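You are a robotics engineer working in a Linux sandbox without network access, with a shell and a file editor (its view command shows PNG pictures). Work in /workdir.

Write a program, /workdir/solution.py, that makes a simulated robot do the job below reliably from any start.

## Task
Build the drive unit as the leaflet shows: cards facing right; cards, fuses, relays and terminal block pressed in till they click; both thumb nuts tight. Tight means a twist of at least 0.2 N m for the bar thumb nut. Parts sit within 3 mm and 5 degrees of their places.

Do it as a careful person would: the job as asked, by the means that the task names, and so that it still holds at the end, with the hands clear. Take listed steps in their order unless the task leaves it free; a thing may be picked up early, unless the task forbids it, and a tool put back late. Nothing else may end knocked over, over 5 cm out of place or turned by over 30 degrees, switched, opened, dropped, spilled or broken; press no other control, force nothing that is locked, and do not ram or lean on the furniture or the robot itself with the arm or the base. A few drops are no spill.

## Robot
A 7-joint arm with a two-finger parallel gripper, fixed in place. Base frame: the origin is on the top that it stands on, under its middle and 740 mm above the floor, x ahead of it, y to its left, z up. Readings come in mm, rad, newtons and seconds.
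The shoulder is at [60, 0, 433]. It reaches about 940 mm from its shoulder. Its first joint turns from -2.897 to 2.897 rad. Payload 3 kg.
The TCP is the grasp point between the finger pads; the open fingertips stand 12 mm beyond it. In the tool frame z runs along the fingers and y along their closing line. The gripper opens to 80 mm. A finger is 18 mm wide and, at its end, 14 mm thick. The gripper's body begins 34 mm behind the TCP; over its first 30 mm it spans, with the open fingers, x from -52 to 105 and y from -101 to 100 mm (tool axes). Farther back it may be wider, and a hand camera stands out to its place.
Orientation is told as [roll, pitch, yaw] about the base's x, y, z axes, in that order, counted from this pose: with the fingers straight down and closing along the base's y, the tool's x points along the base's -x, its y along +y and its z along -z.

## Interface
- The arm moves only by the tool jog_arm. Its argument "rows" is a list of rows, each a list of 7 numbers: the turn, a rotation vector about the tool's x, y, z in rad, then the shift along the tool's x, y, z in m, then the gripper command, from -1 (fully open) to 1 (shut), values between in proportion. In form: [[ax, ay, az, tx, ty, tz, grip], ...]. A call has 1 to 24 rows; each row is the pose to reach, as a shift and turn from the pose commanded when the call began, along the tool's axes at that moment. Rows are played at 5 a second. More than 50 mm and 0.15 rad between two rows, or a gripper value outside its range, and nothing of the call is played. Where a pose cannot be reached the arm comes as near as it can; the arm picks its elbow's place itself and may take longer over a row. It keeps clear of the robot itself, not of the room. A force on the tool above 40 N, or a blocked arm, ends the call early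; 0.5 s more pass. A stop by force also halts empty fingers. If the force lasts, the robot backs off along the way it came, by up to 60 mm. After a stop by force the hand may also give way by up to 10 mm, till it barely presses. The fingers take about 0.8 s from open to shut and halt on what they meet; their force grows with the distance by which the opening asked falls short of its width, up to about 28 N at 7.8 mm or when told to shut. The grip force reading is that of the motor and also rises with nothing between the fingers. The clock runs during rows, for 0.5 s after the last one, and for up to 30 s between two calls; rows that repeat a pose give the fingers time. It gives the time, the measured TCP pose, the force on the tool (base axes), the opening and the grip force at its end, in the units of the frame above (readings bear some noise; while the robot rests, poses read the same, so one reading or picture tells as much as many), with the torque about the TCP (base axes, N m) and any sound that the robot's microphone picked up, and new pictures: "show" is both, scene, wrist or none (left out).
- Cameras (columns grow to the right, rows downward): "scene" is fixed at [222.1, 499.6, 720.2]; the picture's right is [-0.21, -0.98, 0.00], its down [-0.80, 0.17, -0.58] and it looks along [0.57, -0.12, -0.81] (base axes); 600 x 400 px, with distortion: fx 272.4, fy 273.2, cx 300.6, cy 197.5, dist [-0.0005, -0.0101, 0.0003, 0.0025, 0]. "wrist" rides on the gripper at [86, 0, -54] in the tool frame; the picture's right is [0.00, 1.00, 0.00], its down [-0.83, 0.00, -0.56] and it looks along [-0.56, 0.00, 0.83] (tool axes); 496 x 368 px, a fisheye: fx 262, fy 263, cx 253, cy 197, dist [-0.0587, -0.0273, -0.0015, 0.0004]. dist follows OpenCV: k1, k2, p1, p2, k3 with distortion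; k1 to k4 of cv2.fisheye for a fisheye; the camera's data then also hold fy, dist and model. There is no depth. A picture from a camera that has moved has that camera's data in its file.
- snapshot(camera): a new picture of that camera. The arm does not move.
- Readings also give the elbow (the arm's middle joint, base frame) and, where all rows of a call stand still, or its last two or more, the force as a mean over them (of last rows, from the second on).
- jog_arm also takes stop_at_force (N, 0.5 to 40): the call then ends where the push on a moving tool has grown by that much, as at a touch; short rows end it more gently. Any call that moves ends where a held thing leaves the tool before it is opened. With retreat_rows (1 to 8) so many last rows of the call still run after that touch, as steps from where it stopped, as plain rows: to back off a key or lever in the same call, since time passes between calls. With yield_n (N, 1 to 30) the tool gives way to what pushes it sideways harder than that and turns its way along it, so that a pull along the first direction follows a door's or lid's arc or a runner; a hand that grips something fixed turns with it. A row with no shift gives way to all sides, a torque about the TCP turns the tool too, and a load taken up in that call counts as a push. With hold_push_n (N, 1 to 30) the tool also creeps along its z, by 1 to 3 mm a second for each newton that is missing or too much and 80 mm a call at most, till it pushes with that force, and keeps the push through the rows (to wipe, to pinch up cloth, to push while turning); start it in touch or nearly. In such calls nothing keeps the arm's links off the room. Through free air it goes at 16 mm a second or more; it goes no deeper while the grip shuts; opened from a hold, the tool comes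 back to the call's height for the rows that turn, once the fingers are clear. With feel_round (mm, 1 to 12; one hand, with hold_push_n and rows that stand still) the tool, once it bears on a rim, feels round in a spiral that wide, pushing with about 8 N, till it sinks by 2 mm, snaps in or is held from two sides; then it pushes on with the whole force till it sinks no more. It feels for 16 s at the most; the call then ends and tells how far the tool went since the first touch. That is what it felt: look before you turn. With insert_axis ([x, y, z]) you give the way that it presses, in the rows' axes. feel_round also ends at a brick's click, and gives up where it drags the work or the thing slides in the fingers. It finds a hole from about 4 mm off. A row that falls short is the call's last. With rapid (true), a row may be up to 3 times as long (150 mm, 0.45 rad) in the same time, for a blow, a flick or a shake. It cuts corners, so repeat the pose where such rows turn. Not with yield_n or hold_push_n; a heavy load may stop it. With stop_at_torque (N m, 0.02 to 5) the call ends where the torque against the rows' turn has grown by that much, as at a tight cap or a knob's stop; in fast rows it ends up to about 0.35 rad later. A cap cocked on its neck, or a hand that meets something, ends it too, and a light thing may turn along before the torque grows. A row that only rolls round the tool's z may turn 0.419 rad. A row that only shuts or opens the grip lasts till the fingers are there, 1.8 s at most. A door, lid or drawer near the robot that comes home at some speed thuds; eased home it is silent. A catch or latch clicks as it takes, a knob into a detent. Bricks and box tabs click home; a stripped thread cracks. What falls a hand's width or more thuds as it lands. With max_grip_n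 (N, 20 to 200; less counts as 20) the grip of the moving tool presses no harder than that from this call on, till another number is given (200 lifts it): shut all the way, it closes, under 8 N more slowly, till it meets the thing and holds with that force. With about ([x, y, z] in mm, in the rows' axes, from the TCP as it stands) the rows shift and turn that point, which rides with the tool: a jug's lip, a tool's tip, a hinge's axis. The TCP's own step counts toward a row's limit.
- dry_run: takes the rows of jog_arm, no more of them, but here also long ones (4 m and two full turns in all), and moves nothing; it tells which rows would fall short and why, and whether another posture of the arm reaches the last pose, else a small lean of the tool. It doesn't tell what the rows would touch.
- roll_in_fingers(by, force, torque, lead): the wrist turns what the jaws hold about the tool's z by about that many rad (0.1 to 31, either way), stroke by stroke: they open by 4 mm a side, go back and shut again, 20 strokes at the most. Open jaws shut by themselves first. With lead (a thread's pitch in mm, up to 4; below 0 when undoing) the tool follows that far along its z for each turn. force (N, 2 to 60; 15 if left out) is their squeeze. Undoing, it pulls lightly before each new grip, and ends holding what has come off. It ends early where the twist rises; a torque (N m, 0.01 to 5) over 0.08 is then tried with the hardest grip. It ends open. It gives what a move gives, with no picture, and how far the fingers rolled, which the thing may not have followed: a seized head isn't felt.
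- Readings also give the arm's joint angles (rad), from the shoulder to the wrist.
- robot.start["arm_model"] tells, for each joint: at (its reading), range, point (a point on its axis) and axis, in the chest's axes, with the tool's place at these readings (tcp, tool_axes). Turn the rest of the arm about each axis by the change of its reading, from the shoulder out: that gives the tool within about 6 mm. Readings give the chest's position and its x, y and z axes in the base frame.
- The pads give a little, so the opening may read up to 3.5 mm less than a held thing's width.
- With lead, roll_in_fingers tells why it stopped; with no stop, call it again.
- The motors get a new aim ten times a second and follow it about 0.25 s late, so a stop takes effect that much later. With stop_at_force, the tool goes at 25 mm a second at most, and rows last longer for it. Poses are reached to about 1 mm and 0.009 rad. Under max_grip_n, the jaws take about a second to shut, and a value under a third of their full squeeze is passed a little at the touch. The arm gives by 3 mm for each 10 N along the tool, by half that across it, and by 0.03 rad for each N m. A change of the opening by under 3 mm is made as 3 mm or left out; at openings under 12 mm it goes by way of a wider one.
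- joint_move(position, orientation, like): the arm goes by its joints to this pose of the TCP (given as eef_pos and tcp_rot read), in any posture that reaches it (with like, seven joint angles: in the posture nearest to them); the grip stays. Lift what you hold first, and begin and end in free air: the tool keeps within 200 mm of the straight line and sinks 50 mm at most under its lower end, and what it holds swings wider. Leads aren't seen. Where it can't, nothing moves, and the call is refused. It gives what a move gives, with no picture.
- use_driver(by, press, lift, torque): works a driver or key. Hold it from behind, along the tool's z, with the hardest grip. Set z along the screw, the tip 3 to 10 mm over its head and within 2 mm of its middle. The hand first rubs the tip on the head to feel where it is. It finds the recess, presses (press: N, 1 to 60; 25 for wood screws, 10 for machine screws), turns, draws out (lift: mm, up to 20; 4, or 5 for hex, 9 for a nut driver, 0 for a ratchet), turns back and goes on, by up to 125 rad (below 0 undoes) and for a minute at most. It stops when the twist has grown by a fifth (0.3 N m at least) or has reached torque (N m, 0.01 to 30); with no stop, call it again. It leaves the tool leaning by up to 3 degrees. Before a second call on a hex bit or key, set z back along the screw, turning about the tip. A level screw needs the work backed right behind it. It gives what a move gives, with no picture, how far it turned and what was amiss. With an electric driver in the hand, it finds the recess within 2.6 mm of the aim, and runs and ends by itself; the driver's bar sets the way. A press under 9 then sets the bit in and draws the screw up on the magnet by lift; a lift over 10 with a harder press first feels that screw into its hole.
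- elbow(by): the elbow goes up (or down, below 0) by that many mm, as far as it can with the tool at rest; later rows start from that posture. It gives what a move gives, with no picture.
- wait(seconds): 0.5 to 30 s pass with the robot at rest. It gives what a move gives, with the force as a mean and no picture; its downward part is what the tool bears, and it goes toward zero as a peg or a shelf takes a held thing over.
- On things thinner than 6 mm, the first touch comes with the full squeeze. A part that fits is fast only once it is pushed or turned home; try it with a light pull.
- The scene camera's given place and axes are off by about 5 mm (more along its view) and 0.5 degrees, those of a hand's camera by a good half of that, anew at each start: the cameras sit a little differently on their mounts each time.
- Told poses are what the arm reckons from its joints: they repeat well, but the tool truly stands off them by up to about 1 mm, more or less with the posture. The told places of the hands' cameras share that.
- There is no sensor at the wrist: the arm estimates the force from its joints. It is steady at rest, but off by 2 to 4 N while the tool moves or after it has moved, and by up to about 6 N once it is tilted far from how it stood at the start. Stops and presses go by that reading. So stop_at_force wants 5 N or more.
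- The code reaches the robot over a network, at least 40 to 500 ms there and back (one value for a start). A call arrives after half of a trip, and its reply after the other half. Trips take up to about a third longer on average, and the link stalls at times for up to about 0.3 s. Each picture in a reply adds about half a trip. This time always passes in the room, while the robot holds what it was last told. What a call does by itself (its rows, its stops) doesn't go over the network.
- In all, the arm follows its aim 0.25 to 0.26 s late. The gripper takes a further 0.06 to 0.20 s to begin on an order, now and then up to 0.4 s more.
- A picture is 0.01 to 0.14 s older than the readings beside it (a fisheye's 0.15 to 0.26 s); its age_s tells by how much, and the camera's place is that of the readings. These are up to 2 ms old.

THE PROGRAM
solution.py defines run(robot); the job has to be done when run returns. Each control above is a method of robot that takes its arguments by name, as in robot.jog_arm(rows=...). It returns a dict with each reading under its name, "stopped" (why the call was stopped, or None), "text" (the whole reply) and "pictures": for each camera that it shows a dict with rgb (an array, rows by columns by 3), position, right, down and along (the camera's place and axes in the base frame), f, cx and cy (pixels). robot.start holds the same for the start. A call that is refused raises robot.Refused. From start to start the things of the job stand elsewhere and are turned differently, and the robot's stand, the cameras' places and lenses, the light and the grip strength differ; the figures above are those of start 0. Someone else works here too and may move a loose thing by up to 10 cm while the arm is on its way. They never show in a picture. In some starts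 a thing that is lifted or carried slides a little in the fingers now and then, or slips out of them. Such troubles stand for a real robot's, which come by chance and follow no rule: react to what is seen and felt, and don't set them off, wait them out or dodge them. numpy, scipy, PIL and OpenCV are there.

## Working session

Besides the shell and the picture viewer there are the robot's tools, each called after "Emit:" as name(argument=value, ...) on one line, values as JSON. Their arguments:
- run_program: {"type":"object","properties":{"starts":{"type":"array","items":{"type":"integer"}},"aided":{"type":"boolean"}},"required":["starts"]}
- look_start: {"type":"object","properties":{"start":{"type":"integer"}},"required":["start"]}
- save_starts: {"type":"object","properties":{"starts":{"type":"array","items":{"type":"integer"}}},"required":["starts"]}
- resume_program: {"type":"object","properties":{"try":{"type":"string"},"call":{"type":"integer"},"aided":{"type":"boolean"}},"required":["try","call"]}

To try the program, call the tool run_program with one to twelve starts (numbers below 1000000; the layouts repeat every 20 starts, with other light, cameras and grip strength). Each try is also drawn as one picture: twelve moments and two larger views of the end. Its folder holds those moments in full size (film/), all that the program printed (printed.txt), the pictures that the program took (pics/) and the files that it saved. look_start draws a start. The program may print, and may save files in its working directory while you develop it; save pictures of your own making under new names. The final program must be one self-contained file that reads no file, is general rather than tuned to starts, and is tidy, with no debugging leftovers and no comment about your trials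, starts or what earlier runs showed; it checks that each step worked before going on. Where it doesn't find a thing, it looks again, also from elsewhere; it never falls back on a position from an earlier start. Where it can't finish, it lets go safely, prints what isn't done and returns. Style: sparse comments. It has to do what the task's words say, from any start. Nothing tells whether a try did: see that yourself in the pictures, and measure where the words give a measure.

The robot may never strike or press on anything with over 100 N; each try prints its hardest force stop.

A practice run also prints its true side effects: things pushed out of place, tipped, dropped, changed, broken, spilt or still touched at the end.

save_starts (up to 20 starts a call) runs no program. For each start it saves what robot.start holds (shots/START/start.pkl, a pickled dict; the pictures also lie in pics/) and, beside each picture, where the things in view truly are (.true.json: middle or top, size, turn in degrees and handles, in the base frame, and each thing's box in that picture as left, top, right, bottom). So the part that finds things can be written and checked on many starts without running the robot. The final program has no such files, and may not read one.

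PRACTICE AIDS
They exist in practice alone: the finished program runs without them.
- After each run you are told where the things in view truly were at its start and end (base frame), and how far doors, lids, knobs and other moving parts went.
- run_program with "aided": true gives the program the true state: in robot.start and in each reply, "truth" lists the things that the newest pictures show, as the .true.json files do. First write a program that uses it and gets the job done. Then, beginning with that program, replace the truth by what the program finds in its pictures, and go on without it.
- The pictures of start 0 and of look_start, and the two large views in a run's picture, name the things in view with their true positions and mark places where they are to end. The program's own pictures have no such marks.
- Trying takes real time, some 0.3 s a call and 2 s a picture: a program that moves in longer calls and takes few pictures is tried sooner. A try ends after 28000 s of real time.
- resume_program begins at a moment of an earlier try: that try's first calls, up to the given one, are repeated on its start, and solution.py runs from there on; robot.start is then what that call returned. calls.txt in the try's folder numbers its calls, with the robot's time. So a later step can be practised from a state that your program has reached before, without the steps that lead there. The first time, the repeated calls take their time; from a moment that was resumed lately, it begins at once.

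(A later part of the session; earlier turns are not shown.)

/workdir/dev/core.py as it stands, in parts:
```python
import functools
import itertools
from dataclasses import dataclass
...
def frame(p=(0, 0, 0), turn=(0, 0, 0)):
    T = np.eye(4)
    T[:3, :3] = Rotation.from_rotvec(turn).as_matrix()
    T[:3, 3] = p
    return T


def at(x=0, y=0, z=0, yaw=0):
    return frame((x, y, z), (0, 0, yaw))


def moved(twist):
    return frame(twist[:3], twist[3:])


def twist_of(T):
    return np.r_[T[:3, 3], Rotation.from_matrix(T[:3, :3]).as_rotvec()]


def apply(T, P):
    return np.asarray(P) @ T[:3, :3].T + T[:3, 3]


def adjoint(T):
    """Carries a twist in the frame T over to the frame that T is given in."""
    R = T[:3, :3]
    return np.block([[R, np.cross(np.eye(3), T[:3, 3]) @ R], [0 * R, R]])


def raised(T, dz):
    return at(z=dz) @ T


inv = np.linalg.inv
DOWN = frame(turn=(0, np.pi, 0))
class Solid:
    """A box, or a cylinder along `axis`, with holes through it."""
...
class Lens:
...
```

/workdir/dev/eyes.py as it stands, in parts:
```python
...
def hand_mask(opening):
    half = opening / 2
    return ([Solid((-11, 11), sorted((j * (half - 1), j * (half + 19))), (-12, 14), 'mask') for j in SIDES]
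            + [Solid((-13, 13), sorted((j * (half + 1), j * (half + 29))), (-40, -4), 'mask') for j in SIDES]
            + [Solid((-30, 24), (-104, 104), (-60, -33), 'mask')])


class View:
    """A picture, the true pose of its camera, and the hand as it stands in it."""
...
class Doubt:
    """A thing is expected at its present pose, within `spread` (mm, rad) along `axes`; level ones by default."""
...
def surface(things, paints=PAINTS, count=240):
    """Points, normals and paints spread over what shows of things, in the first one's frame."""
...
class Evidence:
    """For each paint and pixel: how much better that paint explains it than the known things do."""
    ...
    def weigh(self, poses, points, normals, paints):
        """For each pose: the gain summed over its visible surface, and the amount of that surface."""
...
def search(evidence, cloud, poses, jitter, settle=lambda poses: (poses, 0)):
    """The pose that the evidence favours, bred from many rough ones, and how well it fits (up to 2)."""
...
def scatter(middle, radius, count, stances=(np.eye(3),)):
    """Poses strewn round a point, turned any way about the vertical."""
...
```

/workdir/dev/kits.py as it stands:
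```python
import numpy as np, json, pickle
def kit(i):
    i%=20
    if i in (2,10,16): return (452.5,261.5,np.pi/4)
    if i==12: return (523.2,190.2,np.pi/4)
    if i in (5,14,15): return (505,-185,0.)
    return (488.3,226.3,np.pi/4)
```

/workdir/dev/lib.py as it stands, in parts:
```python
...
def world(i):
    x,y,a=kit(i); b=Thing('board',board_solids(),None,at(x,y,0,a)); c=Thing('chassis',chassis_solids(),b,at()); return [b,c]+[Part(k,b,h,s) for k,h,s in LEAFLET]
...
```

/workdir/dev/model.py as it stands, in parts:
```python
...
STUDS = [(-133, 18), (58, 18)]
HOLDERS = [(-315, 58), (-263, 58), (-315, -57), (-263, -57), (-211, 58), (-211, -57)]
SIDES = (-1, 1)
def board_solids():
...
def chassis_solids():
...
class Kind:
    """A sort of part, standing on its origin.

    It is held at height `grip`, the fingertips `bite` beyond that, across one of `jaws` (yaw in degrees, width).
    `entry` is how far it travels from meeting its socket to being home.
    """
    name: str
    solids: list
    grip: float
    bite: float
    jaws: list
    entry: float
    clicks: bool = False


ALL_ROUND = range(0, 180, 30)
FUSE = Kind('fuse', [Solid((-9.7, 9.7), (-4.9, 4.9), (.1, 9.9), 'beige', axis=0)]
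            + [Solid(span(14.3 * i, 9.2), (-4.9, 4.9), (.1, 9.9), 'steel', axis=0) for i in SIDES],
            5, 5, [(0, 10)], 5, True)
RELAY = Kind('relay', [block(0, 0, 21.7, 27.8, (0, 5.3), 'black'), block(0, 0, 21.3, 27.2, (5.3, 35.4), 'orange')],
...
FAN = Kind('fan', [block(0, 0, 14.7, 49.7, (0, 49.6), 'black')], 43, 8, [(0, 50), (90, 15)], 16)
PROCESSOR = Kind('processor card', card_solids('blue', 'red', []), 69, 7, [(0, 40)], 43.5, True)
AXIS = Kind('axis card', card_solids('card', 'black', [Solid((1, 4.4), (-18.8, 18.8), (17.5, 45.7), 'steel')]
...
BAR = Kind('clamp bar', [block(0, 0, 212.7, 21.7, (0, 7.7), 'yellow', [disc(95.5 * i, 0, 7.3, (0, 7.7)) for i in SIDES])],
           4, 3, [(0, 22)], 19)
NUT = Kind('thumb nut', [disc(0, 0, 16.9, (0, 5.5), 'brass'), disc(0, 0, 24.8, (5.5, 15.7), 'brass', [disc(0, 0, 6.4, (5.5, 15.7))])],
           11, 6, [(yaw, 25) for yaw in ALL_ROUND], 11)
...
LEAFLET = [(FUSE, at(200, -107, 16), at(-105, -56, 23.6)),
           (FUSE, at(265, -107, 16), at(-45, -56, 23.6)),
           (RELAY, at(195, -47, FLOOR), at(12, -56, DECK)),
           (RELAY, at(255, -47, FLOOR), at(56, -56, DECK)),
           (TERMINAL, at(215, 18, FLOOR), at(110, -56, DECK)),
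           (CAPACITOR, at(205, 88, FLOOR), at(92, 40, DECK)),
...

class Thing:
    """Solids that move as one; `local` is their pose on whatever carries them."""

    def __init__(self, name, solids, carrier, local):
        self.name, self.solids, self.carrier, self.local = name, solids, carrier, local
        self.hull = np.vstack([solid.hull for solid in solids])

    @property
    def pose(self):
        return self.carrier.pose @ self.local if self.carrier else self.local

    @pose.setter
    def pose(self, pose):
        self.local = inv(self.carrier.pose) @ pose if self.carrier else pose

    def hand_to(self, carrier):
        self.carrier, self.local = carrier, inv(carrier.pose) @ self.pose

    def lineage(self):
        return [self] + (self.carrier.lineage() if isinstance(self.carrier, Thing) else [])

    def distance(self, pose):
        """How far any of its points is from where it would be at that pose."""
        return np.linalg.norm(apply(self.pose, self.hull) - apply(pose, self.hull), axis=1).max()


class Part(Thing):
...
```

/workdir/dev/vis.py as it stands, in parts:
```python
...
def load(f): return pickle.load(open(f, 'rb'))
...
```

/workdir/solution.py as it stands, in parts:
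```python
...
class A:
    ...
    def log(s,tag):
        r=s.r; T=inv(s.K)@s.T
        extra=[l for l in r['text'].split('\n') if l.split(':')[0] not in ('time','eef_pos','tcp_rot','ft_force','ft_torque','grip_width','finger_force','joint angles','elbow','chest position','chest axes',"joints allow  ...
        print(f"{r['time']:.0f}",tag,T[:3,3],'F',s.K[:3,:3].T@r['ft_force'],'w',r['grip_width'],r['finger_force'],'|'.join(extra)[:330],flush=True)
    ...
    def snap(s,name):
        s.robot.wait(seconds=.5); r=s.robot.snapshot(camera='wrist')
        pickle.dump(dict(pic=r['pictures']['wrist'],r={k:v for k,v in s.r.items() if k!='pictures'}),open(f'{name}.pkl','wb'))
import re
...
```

View /workdir/pics/q5.png

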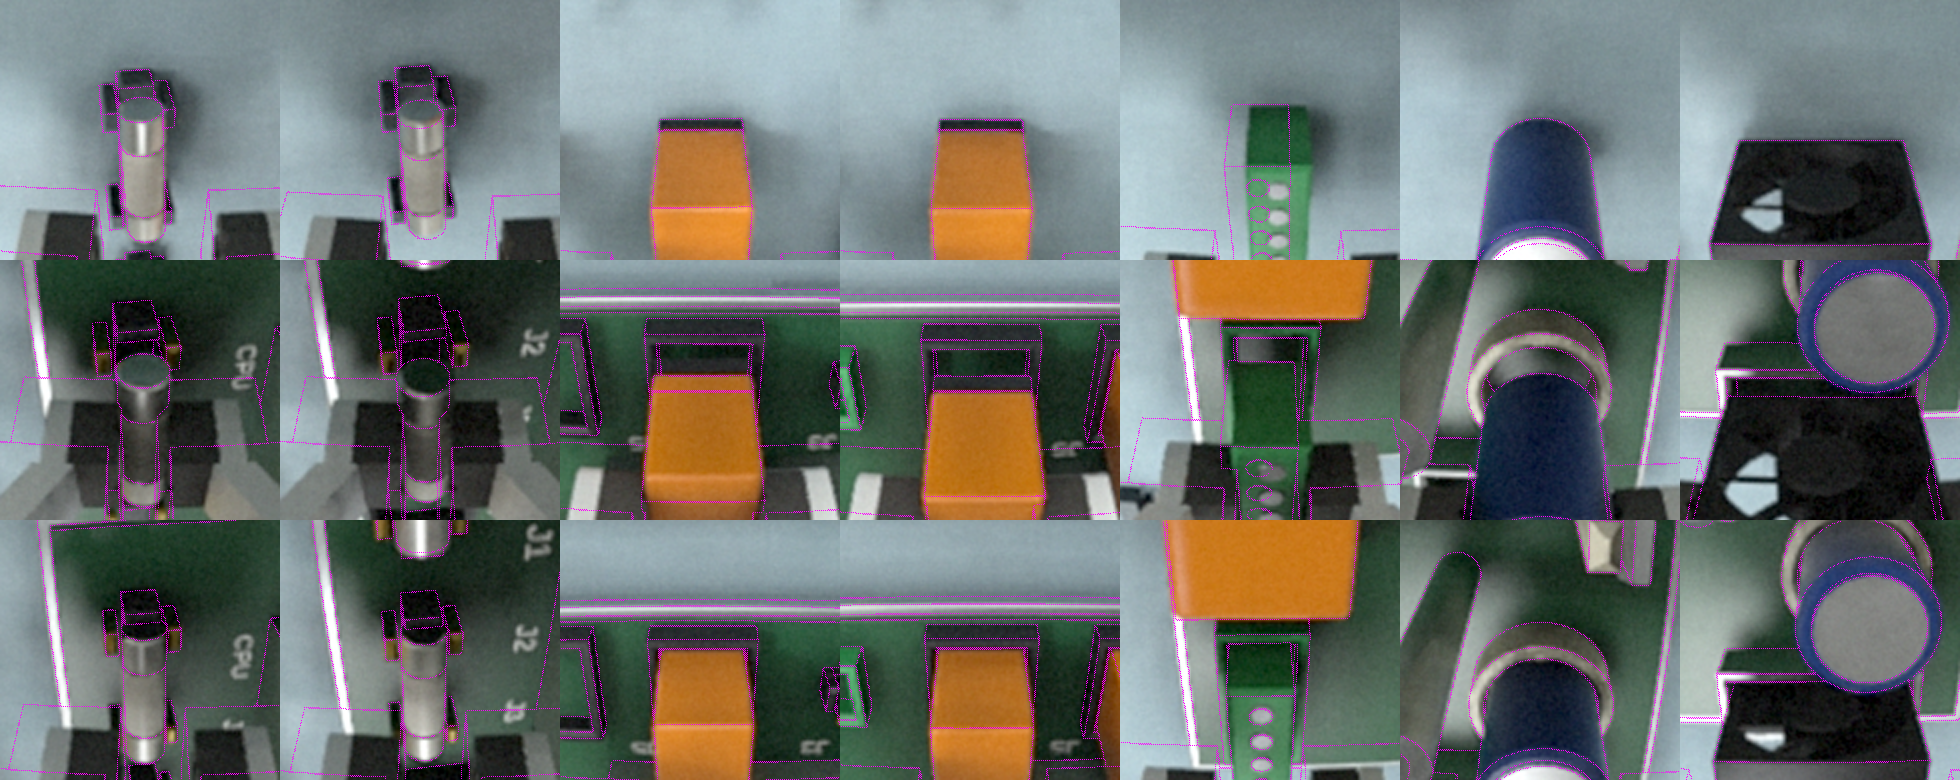

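```bash
cd /workdir/dev && export OMP_NUM_THREADS=1 OPENBLAS_NUM_THREADS=1 && cat > arm.py <<'EOF'


# ---------------------------------------------------------------- the arm

class Trouble(Exception):
    """A step did not go as planned; looking and trying again may mend it."""


def unfolded(pose):
    """A tool pose as position, lean from straight down, and yaw within the last joint's range."""
    axis = np.cross((0, 0, -1), pose[:3, 2])
    lean = axis * np.arccos(np.clip(-pose[2, 2], -1, 1)) / (np.linalg.norm(axis) + 1e-12)
    level = frame(turn=-lean) @ pose @ DOWN
    middle = np.arctan2(pose[1, 3], pose[0, 3] - 60) + np.pi / 4
    return np.r_[pose[:3, 3], lean, middle + (np.arctan2(level[1, 0], level[0, 0]) - middle + np.pi) % (2 * np.pi) - np.pi]


def folded(values):
    return frame(values[:3], values[3:6]) @ at(yaw=values[6]) @ DOWN


def between(start, goal, step, turn):
    a, b = unfolded(start), unfolded(goal)
    count = int(max(np.linalg.norm((b - a)[:3]) / step, np.linalg.norm((b - a)[3:6]) / turn + abs(b - a)[6] / turn))
    return [folded(values) for values in np.linspace(a, b, count + 2)]


class Arm:
    def __init__(self, robot):
        self.robot, self.reply = robot, robot.start
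        self.opening = self.reply['grip_width']
        self.clicked = False
        model = self.reply['arm_model']
        chest = np.array(self.reply['chest position'])
        self.zero = np.array(model['at'])
        self.low, self.high = np.array(model['range']).T
        self.low[3:5], self.high[4] = (.7, -1.3), 1.3  # elbow not stretched, wrist not turned over
        self.axes = np.array(model['axis']) / np.linalg.norm(model['axis'], axis=1, keepdims=True)
        self.pivots = model['point'] + chest
        self.tool = frame(model['tcp'] + chest, Rotation.from_matrix(np.transpose(model['tool_axes'])).as_rotvec())

    @property
    def pose(self):
        return frame(self.reply['eef_pos'], Rotation.from_euler('xyz', self.reply['tcp_rot']).as_rotvec()) @ DOWN

    @property
    def push(self):
        return self.reply['ft_force'][2]

    @property
    def width(self):
        return self.reply['grip_width']

    def call(self, control, **arguments):
        self.reply = getattr(self.robot, control)(**arguments)
        self.clicked |= 'snap' in self.reply['text'] or 'click' in self.reply['text']
        stopped = self.reply['stopped'] or ''
        if 'left the tool' in stopped:
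            raise Trouble('it slipped out of the fingers')
        if 'passed its limit' in stopped or 'blocked' in stopped:
            raise Trouble('the hand met something')
        return self.reply

    def forward(self, joints):
        """Tool poses and Jacobians (lengths in units of 300 mm) for rows of joint angles."""
        T, axes, pivots = np.tile(np.eye(4), (len(joints), 1, 1)), [], []
        for axis, pivot, angles in zip(self.axes, self.pivots, (joints - self.zero).T):
            axes.append(T[:, :3, :3] @ axis)
            pivots.append(T[:, :3, :3] @ pivot + T[:, :3, 3])
            turn = np.tile(np.eye(4), (len(joints), 1, 1))
            turn[:, :3, :3] = Rotation.from_rotvec(np.outer(angles, axis)).as_matrix()
            turn[:, :3, 3] = pivot - turn[:, :3, :3] @ pivot
            T = T @ turn
        T = T @ self.tool
        return T, np.concatenate([np.cross(axes, T[:, :3, 3] - pivots) / 300, axes], 2).transpose(1, 2, 0)

    def postures(self, goals):
        """Elbow-up joint angles for the goals, and how far they stay from a limit (below 0: out of reach)."""
        goals = np.array(goals)
        joints = np.tile((0, .3, 0, 2, 0, .8, 0), (len(goals), 1))
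        joints[:, 0] = np.arctan2(goals[:, 1, 3], goals[:, 0, 3] - 60)
        joints[:, 6] = joints[:, 0] - [unfolded(goal)[6] for goal in goals]
        for k in range(30):
            T, J = self.forward(joints)
            miss = np.c_[(goals[:, :3, 3] - T[:, :3, 3]) / 300,
                         Rotation.from_matrix(goals[:, :3, :3] @ T[:, :3, :3].transpose(0, 2, 1)).as_rotvec()]
            ease = (joints * (0, 0, -.4, 0, -.1, 0, 0))[..., None] * (k < 24)
            Jt = J.transpose(0, 2, 1)
            step = (ease + Jt @ np.linalg.solve(J @ Jt + 1e-3 * np.eye(6), miss[..., None] - J @ ease))[..., 0]
            joints = np.clip(joints + step / np.maximum(1, abs(step).max(1, keepdims=True) / .4), self.low, self.high)
        margin = np.minimum(joints - self.low, self.high - joints).min(1)
        return joints, np.where(np.linalg.norm(miss, axis=1) < .003, margin, -1)

    def rows(self, poses):
        twists = [twist_of(inv(self.pose) @ pose) for pose in poses]
        return [[*twist[3:].tolist(), *(twist[:3] / 1000).tolist(), 1 - self.opening / 40] for twist in twists]

    def can_follow(self, way):
        way = [way[k] for k in np.unique(np.linspace(0, len(way) - 1, 24).round().astype(int))]
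        return 'every row is in reach' in self.robot.dry_run(rows=self.rows(way))['text']

    def follow(self, way, step=40, **options):
        """Goes through the poses; False if a touch ended the move first."""
        way = [pose for a, b in zip([self.pose] + way, way) for pose in between(a, b, step, .125)[1:]]
        for k in range(0, len(way), 24):
            reply = self.call('jog_arm', rows=self.rows(way[k:k + 24]), **options)
            if 'out of reach' in reply['text']:
                raise Trouble('a pose was out of reach')
            if reply['stopped']:
                return False
        return True

    def gently(self, goal, force=11):
        if not self.follow([goal], 10, stop_at_force=force):
            raise Trouble('the hand touched something')

    def shift(self, vector):
        self.follow([frame(vector) @ self.pose])

    def settle(self, goal, points=np.zeros((1, 3))):
        """Corrects till these points of the tool frame are where the goal puts them."""
        for _ in range(4):
            if abs(apply(goal, points) - apply(self.pose, points)).max() < .3:
                break
            self.follow([goal])

    def stay(self, **options):
        return self.call('jog_arm', rows=self.rows([self.pose]), **options)

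    def jaws(self, opening):
        if opening != self.opening:
            self.opening = float(np.clip(opening, 0, 80))
            self.stay()

    def straighten(self):
        """Brings a strayed elbow back; for use in free air."""
        (joints,), (margin,) = self.postures([self.pose])
        if margin > 0 and abs(joints - self.reply['joint angles']).max() > .35:
            with contextlib.suppress(self.robot.Refused):
                self.call('joint_move', position=self.reply['eef_pos'], orientation=self.reply['tcp_rot'], like=joints.tolist())
EOF
cat > plan.py <<'EOF'


# ---------------------------------------------------------------- room for the hand

class Relief:
    """The heights of things seen from above, in cells of 1 mm along the kit board's axes."""
    GAPS = (1, 2, 4, 7, 12)

    def __init__(self, board, things):
        self.to_cells = at(560, 380) @ inv(board.pose)
        self.heights = np.zeros((800, 1120), np.float32)
        shapes = [apply(self.to_cells @ thing.pose, solid.hull) for thing in things for solid in thing.solids]
        for points in sorted(shapes, key=lambda points: points[:, 2].max()):
            outline = cv2.convexHull(np.rint(points[:, :2] * 8).astype(np.int32))
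            cv2.fillConvexPoly(self.heights, outline, float(points[:, 2].max()), shift=3)

    @functools.cached_property
    def widened(self):
        return [cv2.dilate(self.heights, np.ones((2 * gap - 1,) * 2)) for gap in self.GAPS]

    def cells(self, points):
        x, y, z = np.moveaxis(apply(self.to_cells, points), -1, 0)
        return (np.clip(y + .5, 0, 799).astype(int), np.clip(x + .5, 0, 1119).astype(int)), z

    def room(self, tool, opening):
        """The gap that the hand keeps when it comes down to this pose; negative if it hits something."""
        points = hand_points(round(opening))
        cells, z = self.cells(apply(tool, points))
        tips = points[:, 2] > -6
        if (z[tips] < self.widened[0][cells][tips] + .5).any():
            return -1
        clear = [gap for gap, heights in zip(self.GAPS, self.widened) if (tips | (z > heights[cells] + gap)).all()]
        return max(clear, default=-1)

    def route(self, start, goal, points):
        """Tool poses that take the points up, over whatever stands or may have been put between, and down."""
        way = between(start, goal, 24, .12)
        heights = []
        for pose in way:
            cells, z = self.cells(apply(pose, points))
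            heights.append(pose[2, 3] + max((np.maximum(self.widened[-1][cells], 58) + 12 - z).max(), 0))
        count = np.arange(len(way))
        heights = (heights - 18 * abs(count - count[:, None])).max(1)
        heights = np.minimum(np.maximum.accumulate(heights), np.maximum.accumulate(heights[::-1])[::-1])
        return [raised(pose, height - pose[2, 3]) for pose, height in zip(way, heights)] + [goal]


def shell(x, y, z):
    """Points all over a box that may taper: x and y hold its bounds at the two ends in z."""
    sizes = [np.ptp(x), np.ptp(y), np.ptp(z)]
    unit = np.stack(np.meshgrid(*(np.linspace(0, 1, int(size / 4) + 2) for size in sizes)), -1).reshape(-1, 3)
    a, b, c = unit[((unit == 0) | (unit == 1)).any(1)].T

    def blend(ends, share):
        return ends[0] + (ends[1] - ends[0]) * share

    return np.c_[blend([blend(end, a) for end in x], c), blend([blend(end, b) for end in y], c), blend(z, c)]


@functools.lru_cache(None)
def hand_points(opening):
    half = opening / 2
    finger = np.vstack([shell([(-9, 9), (-10.5, 10.5)], [(half, half + 14), (half, half + 27)], (12, -20)),
                        shell([(-10.5, 10.5)] * 2, [(half, half + 27)] * 2, (-20, -34))])
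    return np.vstack([finger, finger * (1, -1, 1),
                      shell([(-16, 16), (-19, 19)], [(-96, 96), (-101, 101)], (-34, -39)),
                      shell([(-19, 19), (-24, 24)], [(-101, 101)] * 2, (-39, -62)),
                      shell([(-24, 24), (-32, 32)], [(-101, 101)] * 2, (-62, -100)),
                      shell([(-52, -24)] * 2, [(-17, 17)] * 2, (-44, -80)),
                      shell([(72, 105)] * 2, [(-24, 24)] * 2, (-47, -80)),
                      shell([(24, 72)] * 2, [(-14, 14)] * 2, (-66, -80)),
                      shell([(-45, 45)] * 2, [(-45, 45)] * 2, (-100, -200))])


@dataclass(eq=False)
class Grasp:
    pose: np.ndarray
    width: float
    cost: float


@functools.lru_cache(None)
def grasps(kind):
    """Ways to hold a part, as tool poses in its frame."""
    pitches = [side * pitch for pitch in (5, 10, 15, 22, 30, 36, 41, 46, 55, 65, 78, 90) for side in SIDES] + [0]
    found = []
    for (rank, (yaw, width)), back, pitch, roll in itertools.product(enumerate(kind.jaws), (0, 180), pitches, kind.rolls):
        turn = Rotation.from_euler('ZXY', (yaw + back, roll, pitch), degrees=True).as_rotvec()
        for short in (0, 1.5, 3):
            pose = frame((0, 0, kind.grip), turn) @ DOWN @ at(z=kind.bite - short - 12)
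            points = apply(pose, hand_points(width + 6))
            if not any(((points > solid.lo - 1) & (points < solid.hi + 1)).all(1).any()
                       for solid in kind.solids if solid.axis is None):
                found.append(Grasp(pose, width, (abs(pitch) + abs(roll)) / 12 + short + rank * (len(kind.jaws) == 2)))
                break
    return found
EOF
python - <<'EOF'
s=open('core.py').read()
s=s.replace("import functools\n","import contextlib\nimport functools\n",1)
open('core.py','w').write(s)
s=open('model.py').read()
s=s.replace('''    clicks: bool = False
''','''    clicks: bool = False
    rest: str = 'floor'
    rolls: tuple = (0,)
''')
s=s.replace("5, 5, [(0, 10)], 5, True)","5, 5, [(0, 10)], 5, True, 'cradle', (0, -8, 8, -14, 14))")
s=s.replace("43.5, True)","43.5, True, 'holder')")
s=s.replace("4, 3, [(0, 22)], 19)","4, 2.5, [(0, 22)], 19, False, 'blocks', (0, -2, 2))")
s=s.replace('''

class Thing:''','''

# The leaflet leans back on its stand somewhere behind the board.
BEHIND_BOARD = [Solid((-260, 260), (156 + z / 2, 420), (0, z + 10)) for z in range(0, 270, 10)]


class Thing:''')
open('model.py','w').write(s)
EOF
cat > q3.py <<'EOF'
from lib import *
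class R: pass
for i in (2,0,5,12):
    rb=R(); rb.start=load(f'../shots/{i}/start.pkl'); arm=Arm(rb); T=world(i); b,c=T[:2]
    zone=Thing('z',BEHIND_BOARD,b,at())
    for p in T[2:]:
        t=time.time(); rel=Relief(b,[x for x in T if x is not p]+[zone]); goal=c.pose@p.seat; opts=[]
        for g in grasps(p.kind):
            a,d=p.pose@g.pose,goal@g.pose
            if max(a[2,2],d[2,2])>-.5: continue
            r=min(rel.room(a,g.width+10),rel.room(d,g.width+6))
            if r>0: opts.append((g,r,[a,raised(a,60),d,raised(d,60)]))
        q,m=arm.postures([x for o in opts for x in o[2]]); m=m.reshape(-1,4).min(1)
        res=sorted([(g.cost+6/r+12*max(.3-mm,0),r,g.width,Rotation.from_matrix((g.pose@inv(DOWN))[:3,:3]).as_euler('ZXY',degrees=True).round(),round(mm,2)) for (g,r,_),mm in zip(opts,m) if mm>0],key=lambda o:o[0])
        print(i,p.name[:6],len(opts),len(res),*[f'{o[0]:.1f} r{o[1]} w{o[2]} {o[3]} m{o[4]} |' for o in res[:2]],round(time.time()-t,1))
        p.pose=goal
EOF
python q3.py
```

```text
2 fuse 5 2 4.1 r2 w10 [-0.  8.  5.] m0.44 | 4.5 r2 w10 [-0.  8. 10.] m0.47 | 0.3
2 fuse 10 4 4.1 r2 w10 [ 0.  8. -5.] m0.36 | 4.5 r2 w10 [ -0.   8. -10.] m0.43 | 0.2
2 relay 26 26 0.9 r7 w22 [90.  0.  0.] m0.68 | 0.9 r7 w22 [-90.   0.   0.] m0.68 | 0.2
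2 relay 11 6 0.9 r7 w22 [90.  0.  0.] m0.53 | 1.3 r7 w22 [90.  0. -5.] m0.5 | 0.1
2 termin 14 14 0.9 r7 w14 [-0.  0.  0.] m0.67 | 1.3 r7 w14 [-0.  0. -5.] m0.69 | 0.1
2 capaci 45 42 0.9 r7 w30 [-0.  0.  0.] m0.75 | 0.9 r7 w30 [30.  0.  0.] m0.75 | 0.3
2 fan 25 12 0.9 r7 w50 [180.   0.   0.] m0.4 | 1.3 r7 w50 [-0.  0.  5.] m0.31 | 0.2
2 proces 28 3 6.9 r7 w40 [-0.  0. 36.] m0.05 | 7.2 r4 w40 [-0.  0. 41.] m0.11 | 0.2
2 axis c 23 6 5.1 r7 w40 [-0.  0. 36.] m0.2 | 5.1 r12 w40 [-0.  0. 30.] m0.12 | 0.3
2 axis c 24 5 5.4 r12 w40 [-0.  0. 30.] m0.1 | 5.5 r7 w40 [-0.  0. 36.] m0.17 | 0.1
2 axis c 23 9 4.4 r12 w40 [-0.  0. 15.] m0.08 | 4.5 r12 w40 [-0.  0. 10.] m0.03 | 0.1
2 axis c 20 5 4.4 r12 w40 [180.   0. -10.] m0.04 | 4.4 r12 w40 [-0.  0. 10.] m0.04 | 0.1
2 axis c 26 15 2.9 r7 w40 [180.   0. -22.] m0.28 | 3.0 r7 w40 [-0.  0. 22.] m0.28 | 0.1
2 clamp  20 16 1.7 r4 w22 [0. 2. 0.] m0.43 | 2.1 r4 w22 [-0.  2. -5.] m0.38 | 0.3
2 thumb  154 11 3.5 r12 w25 [ 30.   0. -10.] m0.12 | 3.7 r12 w25 [150.   0.  10.] m0.1 | 0.4
2 thumb  156 42 1.3 r12 w25 [ -0.   0. -10.] m0.31 | 1.4 r12 w25 [180.   0.  10.] m0.29 | 0.4
0 fuse 5 2 4.1 r2 w10 [-0.  8.  5.] m0.47 | 4.5 r2 w10 [-0.  8. 10.] m0.32 | 0.2
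0 fuse 10 2 4.5 r2 w10 [ -0.   8. -10.] m0.33 | 5.5 r2 w10 [ 0.  8. -5.] m0.18 | 0.2
0 relay 26 26 0.9 r7 w22 [90.  0.  0.] m0.69 | 0.9 r7 w22 [-90.   0.   0.] m0.69 | 0.1
0 relay 11 6 0.9 r7 w22 [90.  0.  0.] m0.44 | 1.3 r7 w22 [90.  0. -5.] m0.4 | 0.1
0 termin 14 14 0.9 r7 w14 [-0.  0.  0.] m0.65 | 1.3 r7 w14 [-0.  0. -5.] m0.68 | 0.1
0 capaci 45 40 0.9 r7 w30 [-0.  0.  0.] m0.75 | 0.9 r7 w30 [30.  0.  0.] m0.75 | 0.3
0 fan 25 12 0.9 r7 w50 [180.   0.   0.] m0.32 | 1.4 r7 w50 [-0.  0.  5.] m0.29 | 0.1
0 proces 28 4 6.4 r12 w40 [-0.  0. 30.] m0.02 | 6.4 r7 w40 [-0.  0. 36.] m0.08 | 0.1
0 axis c 23 6 4.7 r7 w40 [-0.  0. 36.] m0.23 | 4.7 r12 w40 [-0.  0. 30.] m0.16 | 0.1
0 axis c 24 9 4.3 r12 w40 [-0.  0. 30.] m0.19 | 4.3 r12 w40 [-0.  0.  5.] m0.01 | 0.1
0 axis c 23 12 3.4 r12 w40 [-0.  0. 15.] m0.16 | 3.5 r12 w40 [-0.  0. 10.] m0.12 | 0.1
0 axis c 20 7 4.0 r12 w40 [180.   0. -10.] m0.08 | 4.0 r12 w40 [-0.  0. 10.] m0.08 | 0.1
0 axis c 26 16 2.2 r12 w40 [-0.  0. 10.] m0.23 | 2.3 r12 w40 [-0.  0.  5.] m0.18 | 0.1
0 clamp  20 14 1.7 r4 w22 [0. 2. 0.] m0.47 | 2.1 r4 w22 [-0.  2. -5.] m0.42 | 0.1
0 thumb  154 8 4.4 r12 w25 [ -0.   0. -10.] m0.05 | 4.4 r12 w25 [180.   0.  10.] m0.04 | 0.4
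0 thumb  156 35 1.8 r12 w25 [ -0.   0. -15.] m0.36 | 1.8 r12 w25 [150.   0.  15.] m0.34 | 0.4
5 fuse 5 2 4.1 r2 w10 [-0.  8.  5.] m0.46 | 4.5 r2 w10 [-0.  8. 10.] m0.31 | 0.2
5 fuse 10 2 4.5 r2 w10 [ -0.   8. -10.] m0.33 | 5.5 r2 w10 [ 0.  8. -5.] m0.18 | 0.2
5 relay 26 25 0.9 r7 w22 [90.  0.  0.] m0.7 | 0.9 r7 w22 [-90.   0.   0.] m0.7 | 0.1
5 relay 11 6 0.9 r7 w22 [90.  0.  0.] m0.48 | 1.3 r7 w22 [90.  0. -5.] m0.44 | 0.1
5 termin 14 12 0.9 r7 w14 [-0.  0.  0.] m0.67 | 1.3 r7 w14 [-0.  0. -5.] m0.69 | 0.1
5 capaci 45 42 0.9 r7 w30 [-0.  0.  0.] m0.78 | 0.9 r7 w30 [30.  0.  0.] m0.78 | 0.3
5 fan 25 12 1.3 r7 w50 [-0.  0.  5.] m0.42 | 1.5 r7 w50 [180.   0.   0.] m0.24 | 0.1
5 proces 28 4 6.3 r12 w40 [-0.  0. 30.] m0.03 | 6.4 r7 w40 [-0.  0. 36.] m0.09 | 0.1
5 axis c 23 8 4.7 r12 w40 [-0.  0. 30.] m0.15 | 4.8 r7 w40 [-0.  0. 36.] m0.22 | 0.1
5 axis c 24 8 3.7 r12 w40 [-0.  0.  5.] m0.07 | 3.7 r12 w40 [-0.  0. 30.] m0.24 | 0.1
5 axis c 23 8 2.8 r12 w40 [-0.  0. 15.] m0.21 | 2.9 r12 w40 [-0.  0. 10.] m0.17 | 0.1
5 axis c 20 7 4.0 r12 w40 [-0.  0. 10.] m0.08 | 4.0 r12 w40 [180.   0. -10.] m0.08 | 0.1
5 axis c 26 12 1.7 r12 w40 [-0.  0. 10.] m0.27 | 1.9 r12 w40 [-0.  0.  5.] m0.22 | 0.1
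5 clamp  20 10 1.7 r4 w22 [0. 2. 0.] m0.46 | 2.1 r4 w22 [-0.  2. -5.] m0.42 | 0.1
5 thumb  154 9 3.3 r12 w25 [ -0.   0. -10.] m0.14 | 3.7 r12 w25 [180.   0.  10.] m0.1 | 0.4
5 thumb  156 50 1.3 r12 w25 [ -0.   0. -10.] m0.33 | 1.3 r12 w25 [150.   0.  10.] m0.33 | 0.4
12 fuse 5 2 4.2 r2 w10 [-0.  8.  5.] m0.29 | 7.3 r2 w10 [-0.  8. 10.] m0.07 | 0.2
12 fuse 10 1 6.8 r2 w10 [ -0.   8. -10.] m0.1 | 0.2
12 relay 26 24 0.9 r7 w22 [90.  0.  0.] m0.65 | 0.9 r7 w22 [-90.   0.   0.] m0.65 | 0.1
12 relay 11 6 0.9 r7 w22 [90.  0.  0.] m0.32 | 1.3 r7 w22 [90.  0.  5.] m0.36 | 0.1
12 termin 14 12 0.9 r7 w14 [-0.  0.  0.] m0.62 | 1.3 r7 w14 [-0.  0. -5.] m0.65 | 0.1
12 capaci 45 38 0.9 r7 w30 [-0.  0.  0.] m0.74 | 0.9 r7 w30 [30.  0.  0.] m0.74 | 0.3
12 fan 25 10 1.6 r7 w50 [180.   0.   0.] m0.24 | 2.0 r7 w50 [-180.    0.   -5.] m0.24 | 0.1
12 proces 28 6 5.6 r12 w40 [-0.  0. 30.] m0.08 | 5.7 r7 w40 [-0.  0. 36.] m0.14 | 0.1
12 axis c 23 10 4.1 r12 w40 [-0.  0. 30.] m0.21 | 4.1 r7 w40 [-0.  0. 36.] m0.28 | 0.1
12 axis c 24 10 3.1 r12 w40 [-0.  0. 30.] m0.29 | 3.2 r12 w40 [-0.  0. 22.] m0.22 | 0.1
12 axis c 23 8 2.2 r12 w40 [-0.  0. 15.] m0.26 | 2.3 r12 w40 [-0.  0. 10.] m0.22 | 0.1
12 axis c 20 9 3.4 r12 w40 [-0.  0. 10.] m0.13 | 3.4 r12 w40 [180.   0. -10.] m0.13 | 0.1
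12 axis c 26 16 1.2 r12 w40 [-0.  0.  5.] m0.27 | 1.3 r12 w40 [-0.  0. 10.] m0.32 | 0.1
12 clamp  20 10 1.7 r4 w22 [0. 2. 0.] m0.52 | 2.1 r4 w22 [-0.  2. -5.] m0.48 | 0.1
12 thumb  154 6 5.2 r7 w25 [150.   0.  15.] m0.04 | 5.2 r7 w25 [-30.   0. -15.] m0.04 | 0.3
12 thumb  156 24 2.1 r12 w25 [ -0.   0. -15.] m0.27 | 2.2 r12 w25 [150.   0.  15.] m0.26 | 0.3
```

```bash
cd /workdir/dev && export OMP_NUM_THREADS=1 OPENBLAS_NUM_THREADS=1 && python - <<'EOF'
s=open('plan.py').read()
s=s.replace('''rank * (len(kind.jaws) == 2)))
                break
''','''rank * (len(kind.jaws) == 2)))
''')
open('plan.py','w').write(s)
s=open('model.py').read()
s=s.replace("(-263, -57), (-211, 58), (-211, -57)]","(-211, 58), (-263, -57), (-211, -57)]")
open('model.py','w').write(s)
EOF
cat > job.py <<'EOF'


# ---------------------------------------------------------------- the job

ON_BOARD = (4, 4, .6, .01, .01, .12)
SHIFTED = (2, 2, .5, .003, .003, .02)


class Job:
    def __init__(self, robot):
        self.arm = Arm(robot)
        self.lenses = {camera: Lens(picture) for camera, picture in robot.start['pictures'].items()}
        self.mount = np.eye(4)
        self.board = Thing('kit board', board_solids(), None, at())
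        self.chassis = Thing('chassis', chassis_solids(), self.board, at())
        self.leaflet = Thing('leaflet', BEHIND_BOARD, self.board, at())
        self.parts = [Part(kind, self.board, home, seat) for kind, home, seat in LEAFLET]
        self.things = [self.board, self.chassis, *self.parts]
        self.grasp = self.grip_doubt = None

    def others(self, thing):
        return [other for other in self.things if other is not thing]

    def relief(self, without=None):
        return Relief(self.board, self.others(without) + [self.leaflet])

    def route(self, relief, start, goal, part=None, grasp=None):
        points = hand_points(round(self.arm.width))[::5]
        if part:
            points = np.vstack([points, apply(inv(grasp.pose), part.hull)])
        return relief.route(start, goal, points)

    def go(self, goal):
        held = next((part for part in self.parts if part.carrier is self.arm), None)
        self.arm.follow(self.route(self.relief(held), self.arm.pose, goal, held, self.grasp))

    # ------------------------------------------------------------ looking

    def look(self):
        picture = self.arm.stay(show='wrist')['pictures']['wrist']
        return View(picture, self.lenses['wrist'], self.mount, Thing('hand', hand_mask(self.arm.width), None, self.arm.pose))

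    def likeness(self, thing, view):
        """How well a thing's colours show where it should be, and how much of it is in sight."""
        gain, shown = Evidence(view, self.others(thing)).weigh(thing.pose[None], *surface([thing]))
        return gain[0] / max(shown[0], 1), shown[0]

    def confirm(self, part, view, spread=ON_BOARD):
        """Refines a part's pose; False, with the pose as it was, if the picture does not show it there."""
        before = part.local
        fit(view, self.things, [Doubt(part, spread)], (4, 2, 1))
        if self.likeness(part, view)[0] > 0:
            return True
        part.local = before
        return False

    def find_kit(self):
        cloud = surface(self.things, ('board', 'deck', 'yellow'))
        evidence = [Evidence(View(self.arm.reply['pictures']['scene'], self.lenses['scene']), [])]
        self.arm.shift((0, 0, max(340 - self.arm.pose[2, 3], 0)))
        for bearing in (None, 0, .8, -.8, 1.6, -1.6):
            if bearing is None:
                guess, _ = search(evidence, cloud, scatter((350, 0, 0), 600, 30000), (50, 50, 0, 0, 0, .3))
                bearing = np.arctan2(guess[1, 3], guess[0, 3])
            self.arm.follow([at(yaw=bearing) @ at(420, 0, 340) @ DOWN])
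            view = self.look()
            evidence.append(Evidence(view, []))
            self.board.pose, _ = search(evidence, cloud, scatter((350, 0, 0), 600, 30000), (50, 50, 0, 0, 0, .3))
            fit(view, self.things, [Doubt(self.board, (20, 20, 2, .005, .005, .1))], (4, 4, 2))
            gain, shown = evidence[-1].weigh(self.board.pose[None], *surface([self.board, self.chassis]))
            if gain[0] > .3 * shown[0] > 15:
                return
        raise Trouble('the kit was not found')

    def calibrate(self):
        """Finds how the wrist camera sits on the hand from views of the chassis from several sides."""
        sightings = []
        for x, y, yaw in ((0, -60, 90), (60, -10, 0), (0, 40, -90), (-100, 0, 0)):
            with contextlib.suppress(Trouble):
                self.go(self.chassis.pose @ at(x, y, 170, np.radians(yaw)) @ DOWN)
                view = self.look()
                self.chassis.local = at()
                H = fit(view, self.things, [Doubt(self.chassis, (8, 8, 5, .02, .02, .05))], (4, 2, 1))
                sightings.append((view.camera, self.chassis.pose, H))
        if len(sightings) < 3:
            raise Trouble('the chassis could not be looked at')
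        level = self.board.pose
        level = at(*level[:2, 3], 0, np.arctan2(level[1, 0], level[0, 0]))
        H = np.diag(np.array([3, 3, 3, .005, .005, .005, 20, 20, .3, .001, .001, .1]) ** -2)
        g = np.zeros(12)
        for camera, pose, information in sightings:
            J = np.c_[-adjoint(inv(pose) @ camera), np.eye(6)]
            weight = inv(inv(information) + np.diag(np.square([.3, .3, .3, .001, .001, .001])))
            H, g = H + J.T @ weight @ J, g + J.T @ weight @ twist_of(inv(level) @ pose)
        mount, chassis = np.linalg.solve(H, g).reshape(2, 6)
        self.mount = moved(mount)
        self.board.pose, self.chassis.local = level @ moved(chassis), at()

    def hunt(self, part):
        """Finds a part that is not where it was expected."""
        relief, cloud, last = self.relief(part), surface([part]), part.pose
        feet = part.hull[part.hull[:, 2] < 1]

        def settle(poses):
            cells, z = relief.cells(feet @ poses[:, :3, :3].transpose(0, 2, 1) + poses[:, None, :3, 3])
            poses[:, 2, 3] += np.median(relief.heights[cells] - z, axis=1)
            return poses, 0

        evidence = []
        for x, y in ((-60, 0), (-60, -70), (-130, 0), (40, 0), (-60, 70)):
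            with contextlib.suppress(Trouble):
                spot = apply(inv(self.board.pose), last[:3, 3])[:2] + (x, y)
                self.go(self.board.pose @ at(*np.clip(spot, (-180, -150), (230, 100)), 230) @ DOWN)
                view = self.look()
                evidence.append(Evidence(view, self.others(part)))
                part.pose, _ = search(evidence, cloud, scatter(last[:3, 3], 140, 40000), (6, 6, 0, 0, 0, .4), settle)
                if (inv(last) @ part.pose)[0, 0] < 0 and part.kind.rest != 'holder':
                    part.pose = part.pose @ at(yaw=np.pi)
                if self.confirm(part, view):
                    return
        part.pose = last
        raise Trouble('it was not found')

    # ------------------------------------------------------------ taking

    def choose_grasp(self, part, target, upright=False):
        """The easiest grasp that can take the part where it is and leave it at the target, or None."""
        relief, options = self.relief(part), []
        for grasp in grasps(part.kind):
            ends = part.pose @ grasp.pose, target @ grasp.pose
            if max(end[2, 2] for end in ends) < -.5 and not (upright and grasp.pose[2, 2] > -.999):
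                room = min(relief.room(ends[0], grasp.width + 10), relief.room(ends[1], grasp.width + 6))
                if room > 0:
                    options.append((grasp, grasp.cost + 6 / room, [raised(end, z) for end in ends for z in (0, 55)]))
        if not options:
            return None
        margins = self.arm.postures([pose for *_, poses in options for pose in poses])[1].reshape(-1, 4).min(1)
        costs = [cost + 12 * max(.3 - margin, 0) for (_, cost, _), margin in zip(options, margins)]
        for k in [k for k in np.argsort(costs) if margins[k] > 0][:12]:
            grasp, _, (source, _, goal, _) = options[k]
            self.arm.jaws(grasp.width + 10)
            if self.arm.can_follow(self.route(relief, self.arm.pose, source)[::2] + [source]
                                   + self.route(relief, source, goal, part, grasp)):
                return grasp
        return None

    def pick(self, part, grasp):
        planned = part.pose
        for height in (60, 22):
            goal = raised(part.pose @ grasp.pose, height)
            self.go(goal) if height > 30 else self.arm.gently(goal)
            if not self.confirm(part, self.look()):
                self.hunt(part)
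            if part.distance(planned) > 8:
                raise Trouble('it has moved')
        goal = part.pose @ grasp.pose
        self.arm.settle(raised(goal, 15))
        self.arm.gently(goal)
        self.arm.settle(goal)
        self.arm.jaws(0)
        self.arm.stay()
        if abs(self.arm.width + 1 - grasp.width) > 3:
            raise Trouble('the fingers did not close on it')
        part.hand_to(self.arm)
        part.local = moved(twist_of(part.local @ grasp.pose) * (1, 0, 1, 0, 1, 0)) @ inv(grasp.pose)
        self.grasp = grasp
        self.grip_doubt = Doubt(part, (.6, .5, 4, .015, .04, .015), self.arm.pose)
        self.arm.gently(raised(self.arm.pose, 20), 15)

    # ------------------------------------------------------------ placing

    def align(self, part, base, place, entry):
        """Brings the held part to just over its place, by what the camera sees of both."""
        feet = part.hull[part.hull[:, 2] < 1]

        def over(height):
            return base.pose @ place @ at(z=height) @ inv(part.local)

        self.go(over(entry + 28))
        self.arm.gently(over(entry + 12))
        for attempt in range(5):
            fit(self.look(), self.things, [Doubt(base, SHIFTED), self.grip_doubt], (2, 1) if attempt else (4, 2, 1))
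            miss = apply(inv(base.pose @ place) @ part.pose, feet) - feet
            self.arm.settle(over(entry + 3), apply(part.local, feet))
            if abs(miss[:, :2]).max() < .7 and miss[:, 2].max() < entry + 7:
                return

    def lower(self, part, base, place, entry, force):
        """Lowers the held part in short steps till it clicks or bears `force`; returns the height left."""
        seat, rest = base.pose @ place, self.arm.stay()['ft_force'][2]
        self.arm.clicked = False
        for _ in range(70):
            height, load = (inv(seat) @ part.pose)[2, 3], self.arm.push - rest
            if load > (12 if self.arm.clicked else force) or height < -5:
                break
            step = 1.5 if load > 6 else 2 if height > entry - 4 or height < 10 else 4
            if load > 4:
                self.arm.shift(-step * seat[:3, 2])
            else:
                self.arm.follow([seat @ at(z=height - step) @ inv(part.local)])
        self.arm.shift(max(load - 2, 0) * .3 * seat[:3, 2])
        return height

    def let_go(self, part, base, place):
        self.arm.jaws(self.grasp.width + 6)
        part.carrier, part.local = base, place
        self.arm.gently(raised(self.arm.pose, 25), 15)

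    def set_down(self, part, spot):
        self.align(part, self.board, spot, 14 if part.kind.rest == 'holder' else 4)
        if self.lower(part, self.board, spot, 14, 7) > 4:
            raise Trouble('it did not go down')
        self.let_go(part, self.board, spot)

    def insert(self, part):
        kind = part.kind
        self.align(part, self.chassis, part.seat, kind.entry)
        height = self.lower(part, self.chassis, part.seat, kind.entry, 32 if kind.clicks else 9)
        if kind is NUT:
            self.screw(part)
        elif not (self.arm.clicked if kind.clicks else height < 2.5):
            raise Trouble('it did not go home')
        self.let_go(part, self.chassis, part.seat)
        if not self.confirm(part, self.look(), (1, 1, 3, .03, .03, .03)) or part.distance(self.chassis.pose @ part.seat) > 4:
            print('DOUBT')
        part.local = part.seat

    def screw(self, nut):
        for _ in range(4):
            reply = self.arm.call('roll_in_fingers', by=31, force=15, torque=.4, lead=1)

    def free_spots(self, part):
        loose = [other for other in self.parts if other is not part and other.carrier is self.board]
        return [peer.home for peer in self.parts if peer.kind.rest == part.kind.rest
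                and all(np.linalg.norm((other.local - peer.home)[:2, 3]) > 40 for other in loose)]

    def fetch(self, part):
        """Gets the part into the hand in a grasp that suits its seat, setting it down on the way if need be."""
        for _ in range(3):
            grasp = self.choose_grasp(part, self.chassis.pose @ part.seat, upright=part.kind is NUT)
            if grasp:
                return self.pick(part, grasp)
            for spot in sorted(self.free_spots(part), key=lambda spot: abs(np.linalg.norm((self.board.pose @ spot)[:2, 3]) - 550)):
                grasp = self.choose_grasp(part, self.board.pose @ spot)
                if grasp:
                    self.pick(part, grasp)
                    self.set_down(part, spot)
                    break
        raise Trouble('no grasp was found')

    def recover(self, part):
        """Gets the hand clear after trouble, with the part if it is still held."""
        self.arm.stay()
        if part.carrier is self.arm and abs(self.arm.width + 1 - self.grasp.width) > 3:
            part.carrier, part.local = self.board, part.home
        if part.carrier is not self.arm:
            self.arm.jaws(max(self.arm.width + 6, self.arm.opening))
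        self.arm.gently(raised(self.arm.pose, 30), 20)

    def install(self, part):
        for _ in range(5):
            try:
                if part.carrier is not self.arm:
                    self.fetch(part)
                return self.insert(part)
            except Trouble as trouble:
                print(f'{part.name}: {trouble}')
                with contextlib.suppress(Trouble):
                    self.recover(part)
        raise Trouble(f'the {part.name} could not be fitted')

    def withdraw(self):
        self.go(self.chassis.pose @ at(0, -20, 190) @ DOWN)
        self.arm.straighten()


def run(robot):
    job = Job(robot)
    try:
        job.find_kit()
        job.calibrate()
        for part in job.parts:
            job.install(part)
            job.withdraw()
    except Trouble as trouble:
        print(f'Stopped: {trouble}.')
EOF
cat > devwrap.py <<'EOF'


# ================================================================ DEV ONLY
import pickle, time as _time, os, sys, traceback
np.set_printoptions(suppress=True, precision=2, linewidth=250); _U = np.array([1, 1, 1, 1e3, 1e3, 1e3])
_skip = ('time', 'eef_pos', 'tcp_rot', 'ft_force', 'ft_torque', 'grip_width', 'finger_force', 'joint angles', 'elbow', 'chest position', 'chest axes', "joints allow a turn about the tool's z of", 'mean force')
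class _Spy:
    def __init__(s, robot): s._r = robot; s.Refused = robot.Refused; s.start = robot.start; s.n = 0; s.job = None; s.t0 = _time.time(); s.views = 0
    def __getattr__(s, name):
        def f(**kw):
            s.n += 1; t = _time.time()
            try: r = getattr(s._r, name)(**kw)
            except s.Refused as e: print(s.n, name, 'REFUSED', e); raise
            if name == 'dry_run': print(s.n, 'dry', r['text'][:200].replace('\n', '|'), f'{_time.time()-t:.1f}s'); return r
            j = s.job; K = inv(j.chassis.pose); who = [x.name for x in traceback.extract_stack()[:-1] if x.name in vars(Job)]
            extra = '|'.join(l for l in r['text'].split('\n') if l.split(':')[0] not in _skip and 'picture' not in l)
            held = [p for p in j.parts if p.carrier is j.arm]; old = j.arm.reply; j.arm.reply = r
            where = ('seat', (twist_of(inv(j.chassis.pose @ held[0].seat) @ held[0].pose) * _U).round(1)) if held else ('tcp', apply(K, r['eef_pos']).round(1))
            print(s.n, f"{r['time']:.0f}s", '.'.join(who[-2:]), name[:4] if name != 'jog_arm' else len(kw['rows']), *where, 'F', (K[:3, :3] @ r['ft_force']).round(1), 'w', r['grip_width'],
                  *(['q', np.round(r['joint angles'], 1)] if who and who[-1] in ('go', 'withdraw') else []), *(['T', np.round(r['ft_torque'], 2)] if 'screw' in who else []), extra[:330], flush=True)
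            j.arm.reply = old
            return r
        return f
def _state(j): return dict(mount=j.mount, things=[('arm' if t.carrier is j.arm else j.things.index(t.carrier) if t.carrier else None, t.local) for t in j.things], opening=j.arm.opening)
_look, _fit, _like, _choose = Job.look, fit, Job.likeness, Job.choose_grasp
def look(j):
    v = _look(j); s = j.arm.robot; r = j.arm.reply
    pickle.dump(dict(pic=r['pictures']['wrist'], r={k: x for k, x in r.items() if k != 'pictures'}, state=_state(j), who=[x.name for x in traceback.extract_stack() if x.name in vars(Job)]), open(f'v{s.n:04d}.pkl', 'wb')); return v
def fit(view, things, doubts, scales):
    t = _time.time(); H = _fit(view, things, doubts, scales)
    print('   fit', *[f'{d.thing.name} {(d.shift * _U).round(1)}' for d in doubts], f'{_time.time()-t:.1f}s'); return H
def likeness(j, thing, view, *a):
    r = _like(j, thing, view, *a); print('   like', thing.name, np.round(r, 2)); return r
def choose(j, part, *a, **k):
    g = _choose(j, part, *a, **k); print('   grasp', g and (Rotation.from_matrix((g.pose @ inv(DOWN))[:3, :3]).as_euler('ZXY', degrees=True).round(), g.pose[:3, 3].round(1), g.width)); return g
Job.look, Job.likeness, Job.choose_grasp = look, likeness, choose
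_init, _install, _find, _cal = Job.__init__, Job.install, Job.find_kit, Job.calibrate
def init(j, robot):
    _init(j, robot); robot.job = j
def find(j):
    if not RESUME: return _find(j)
    st = pickle.load(open(RESUME, 'rb')); j.mount = st['mount']; j.arm.opening = st['opening']; j.arm.robot.n = st['n']
    for t, (c, l) in zip(j.things, st['things']): t.carrier, t.local = (None if c is None else j.things[c]), l
def cal(j):
    if not RESUME: _cal(j); print('MOUNT', twist_of(j.mount) * _U, 'board', twist_of(j.board.pose))
def install(j, part):
    k = j.parts.index(part); s = j.arm.robot
    if part.carrier is j.chassis or ONLY and k not in ONLY: part.skipped = True; return
    pickle.dump(dict(_state(j), n=s.n), open(f'state{k}.pkl', 'wb'))
    print(f'=== part {k} {part.name} call {s.n} real {_time.time()-s.t0:.0f}s cpu {_time.process_time():.0f}s')
    j.arm.robot.skip = False
    return _install(j, part)
_withdraw = Job.withdraw
def withdraw(j):
    if j.arm.robot.__dict__.get('last') != j.arm.robot.n: _withdraw(j)
    j.arm.robot.last = j.arm.robot.n
Job.__init__, Job.install, Job.find_kit, Job.calibrate, Job.withdraw = init, install, find, cal, withdraw
_run = run
def run(robot):
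    s = _Spy(robot)
    if RESUME: s.start = dict(pickle.load(open(os.path.dirname(RESUME) + '/start.pkl', 'rb')), **{k: v for k, v in robot.start.items() if k not in ('pictures', 'arm_model')}); s.last = pickle.load(open(RESUME, 'rb'))['n']
    pickle.dump(s.start, open('start.pkl', 'wb'))
    _run(s); print(f'END real {_time.time()-s.t0:.0f}s cpu {_time.process_time():.0f}s')
EOF
cat > build.py <<'EOF'
import sys,os
D=os.path.dirname(os.path.abspath(__file__))
a=dict(x.split('=') for x in sys.argv[1:] if '=' in x)
s=''.join(open(f'{D}/{f}.py').read() for f in ('core','model','eyes','arm','plan','job'))
s=''.join(l for l in s.splitlines(True) if 'compare.last' not in l)
if 'final' not in sys.argv:
    s+=f"\n\nONLY = {a.get('only','None')}\nRESUME = {('/workdir/runs/'+a['resume'] if 'resume' in a else None)!r}\n"+open(f'{D}/devwrap.py').read()
    if 'extra' in a: s+=open(f"{D}/{a['extra']}").read()
compile(s,'solution.py','exec'); open(f'{D}/../solution.py','w').write(s); print(len(s.splitlines()),'lines')
EOF
python build.py only=[0,2,7,8] && cd .. && python -c "import solution"
```

```text
1177 lines
```

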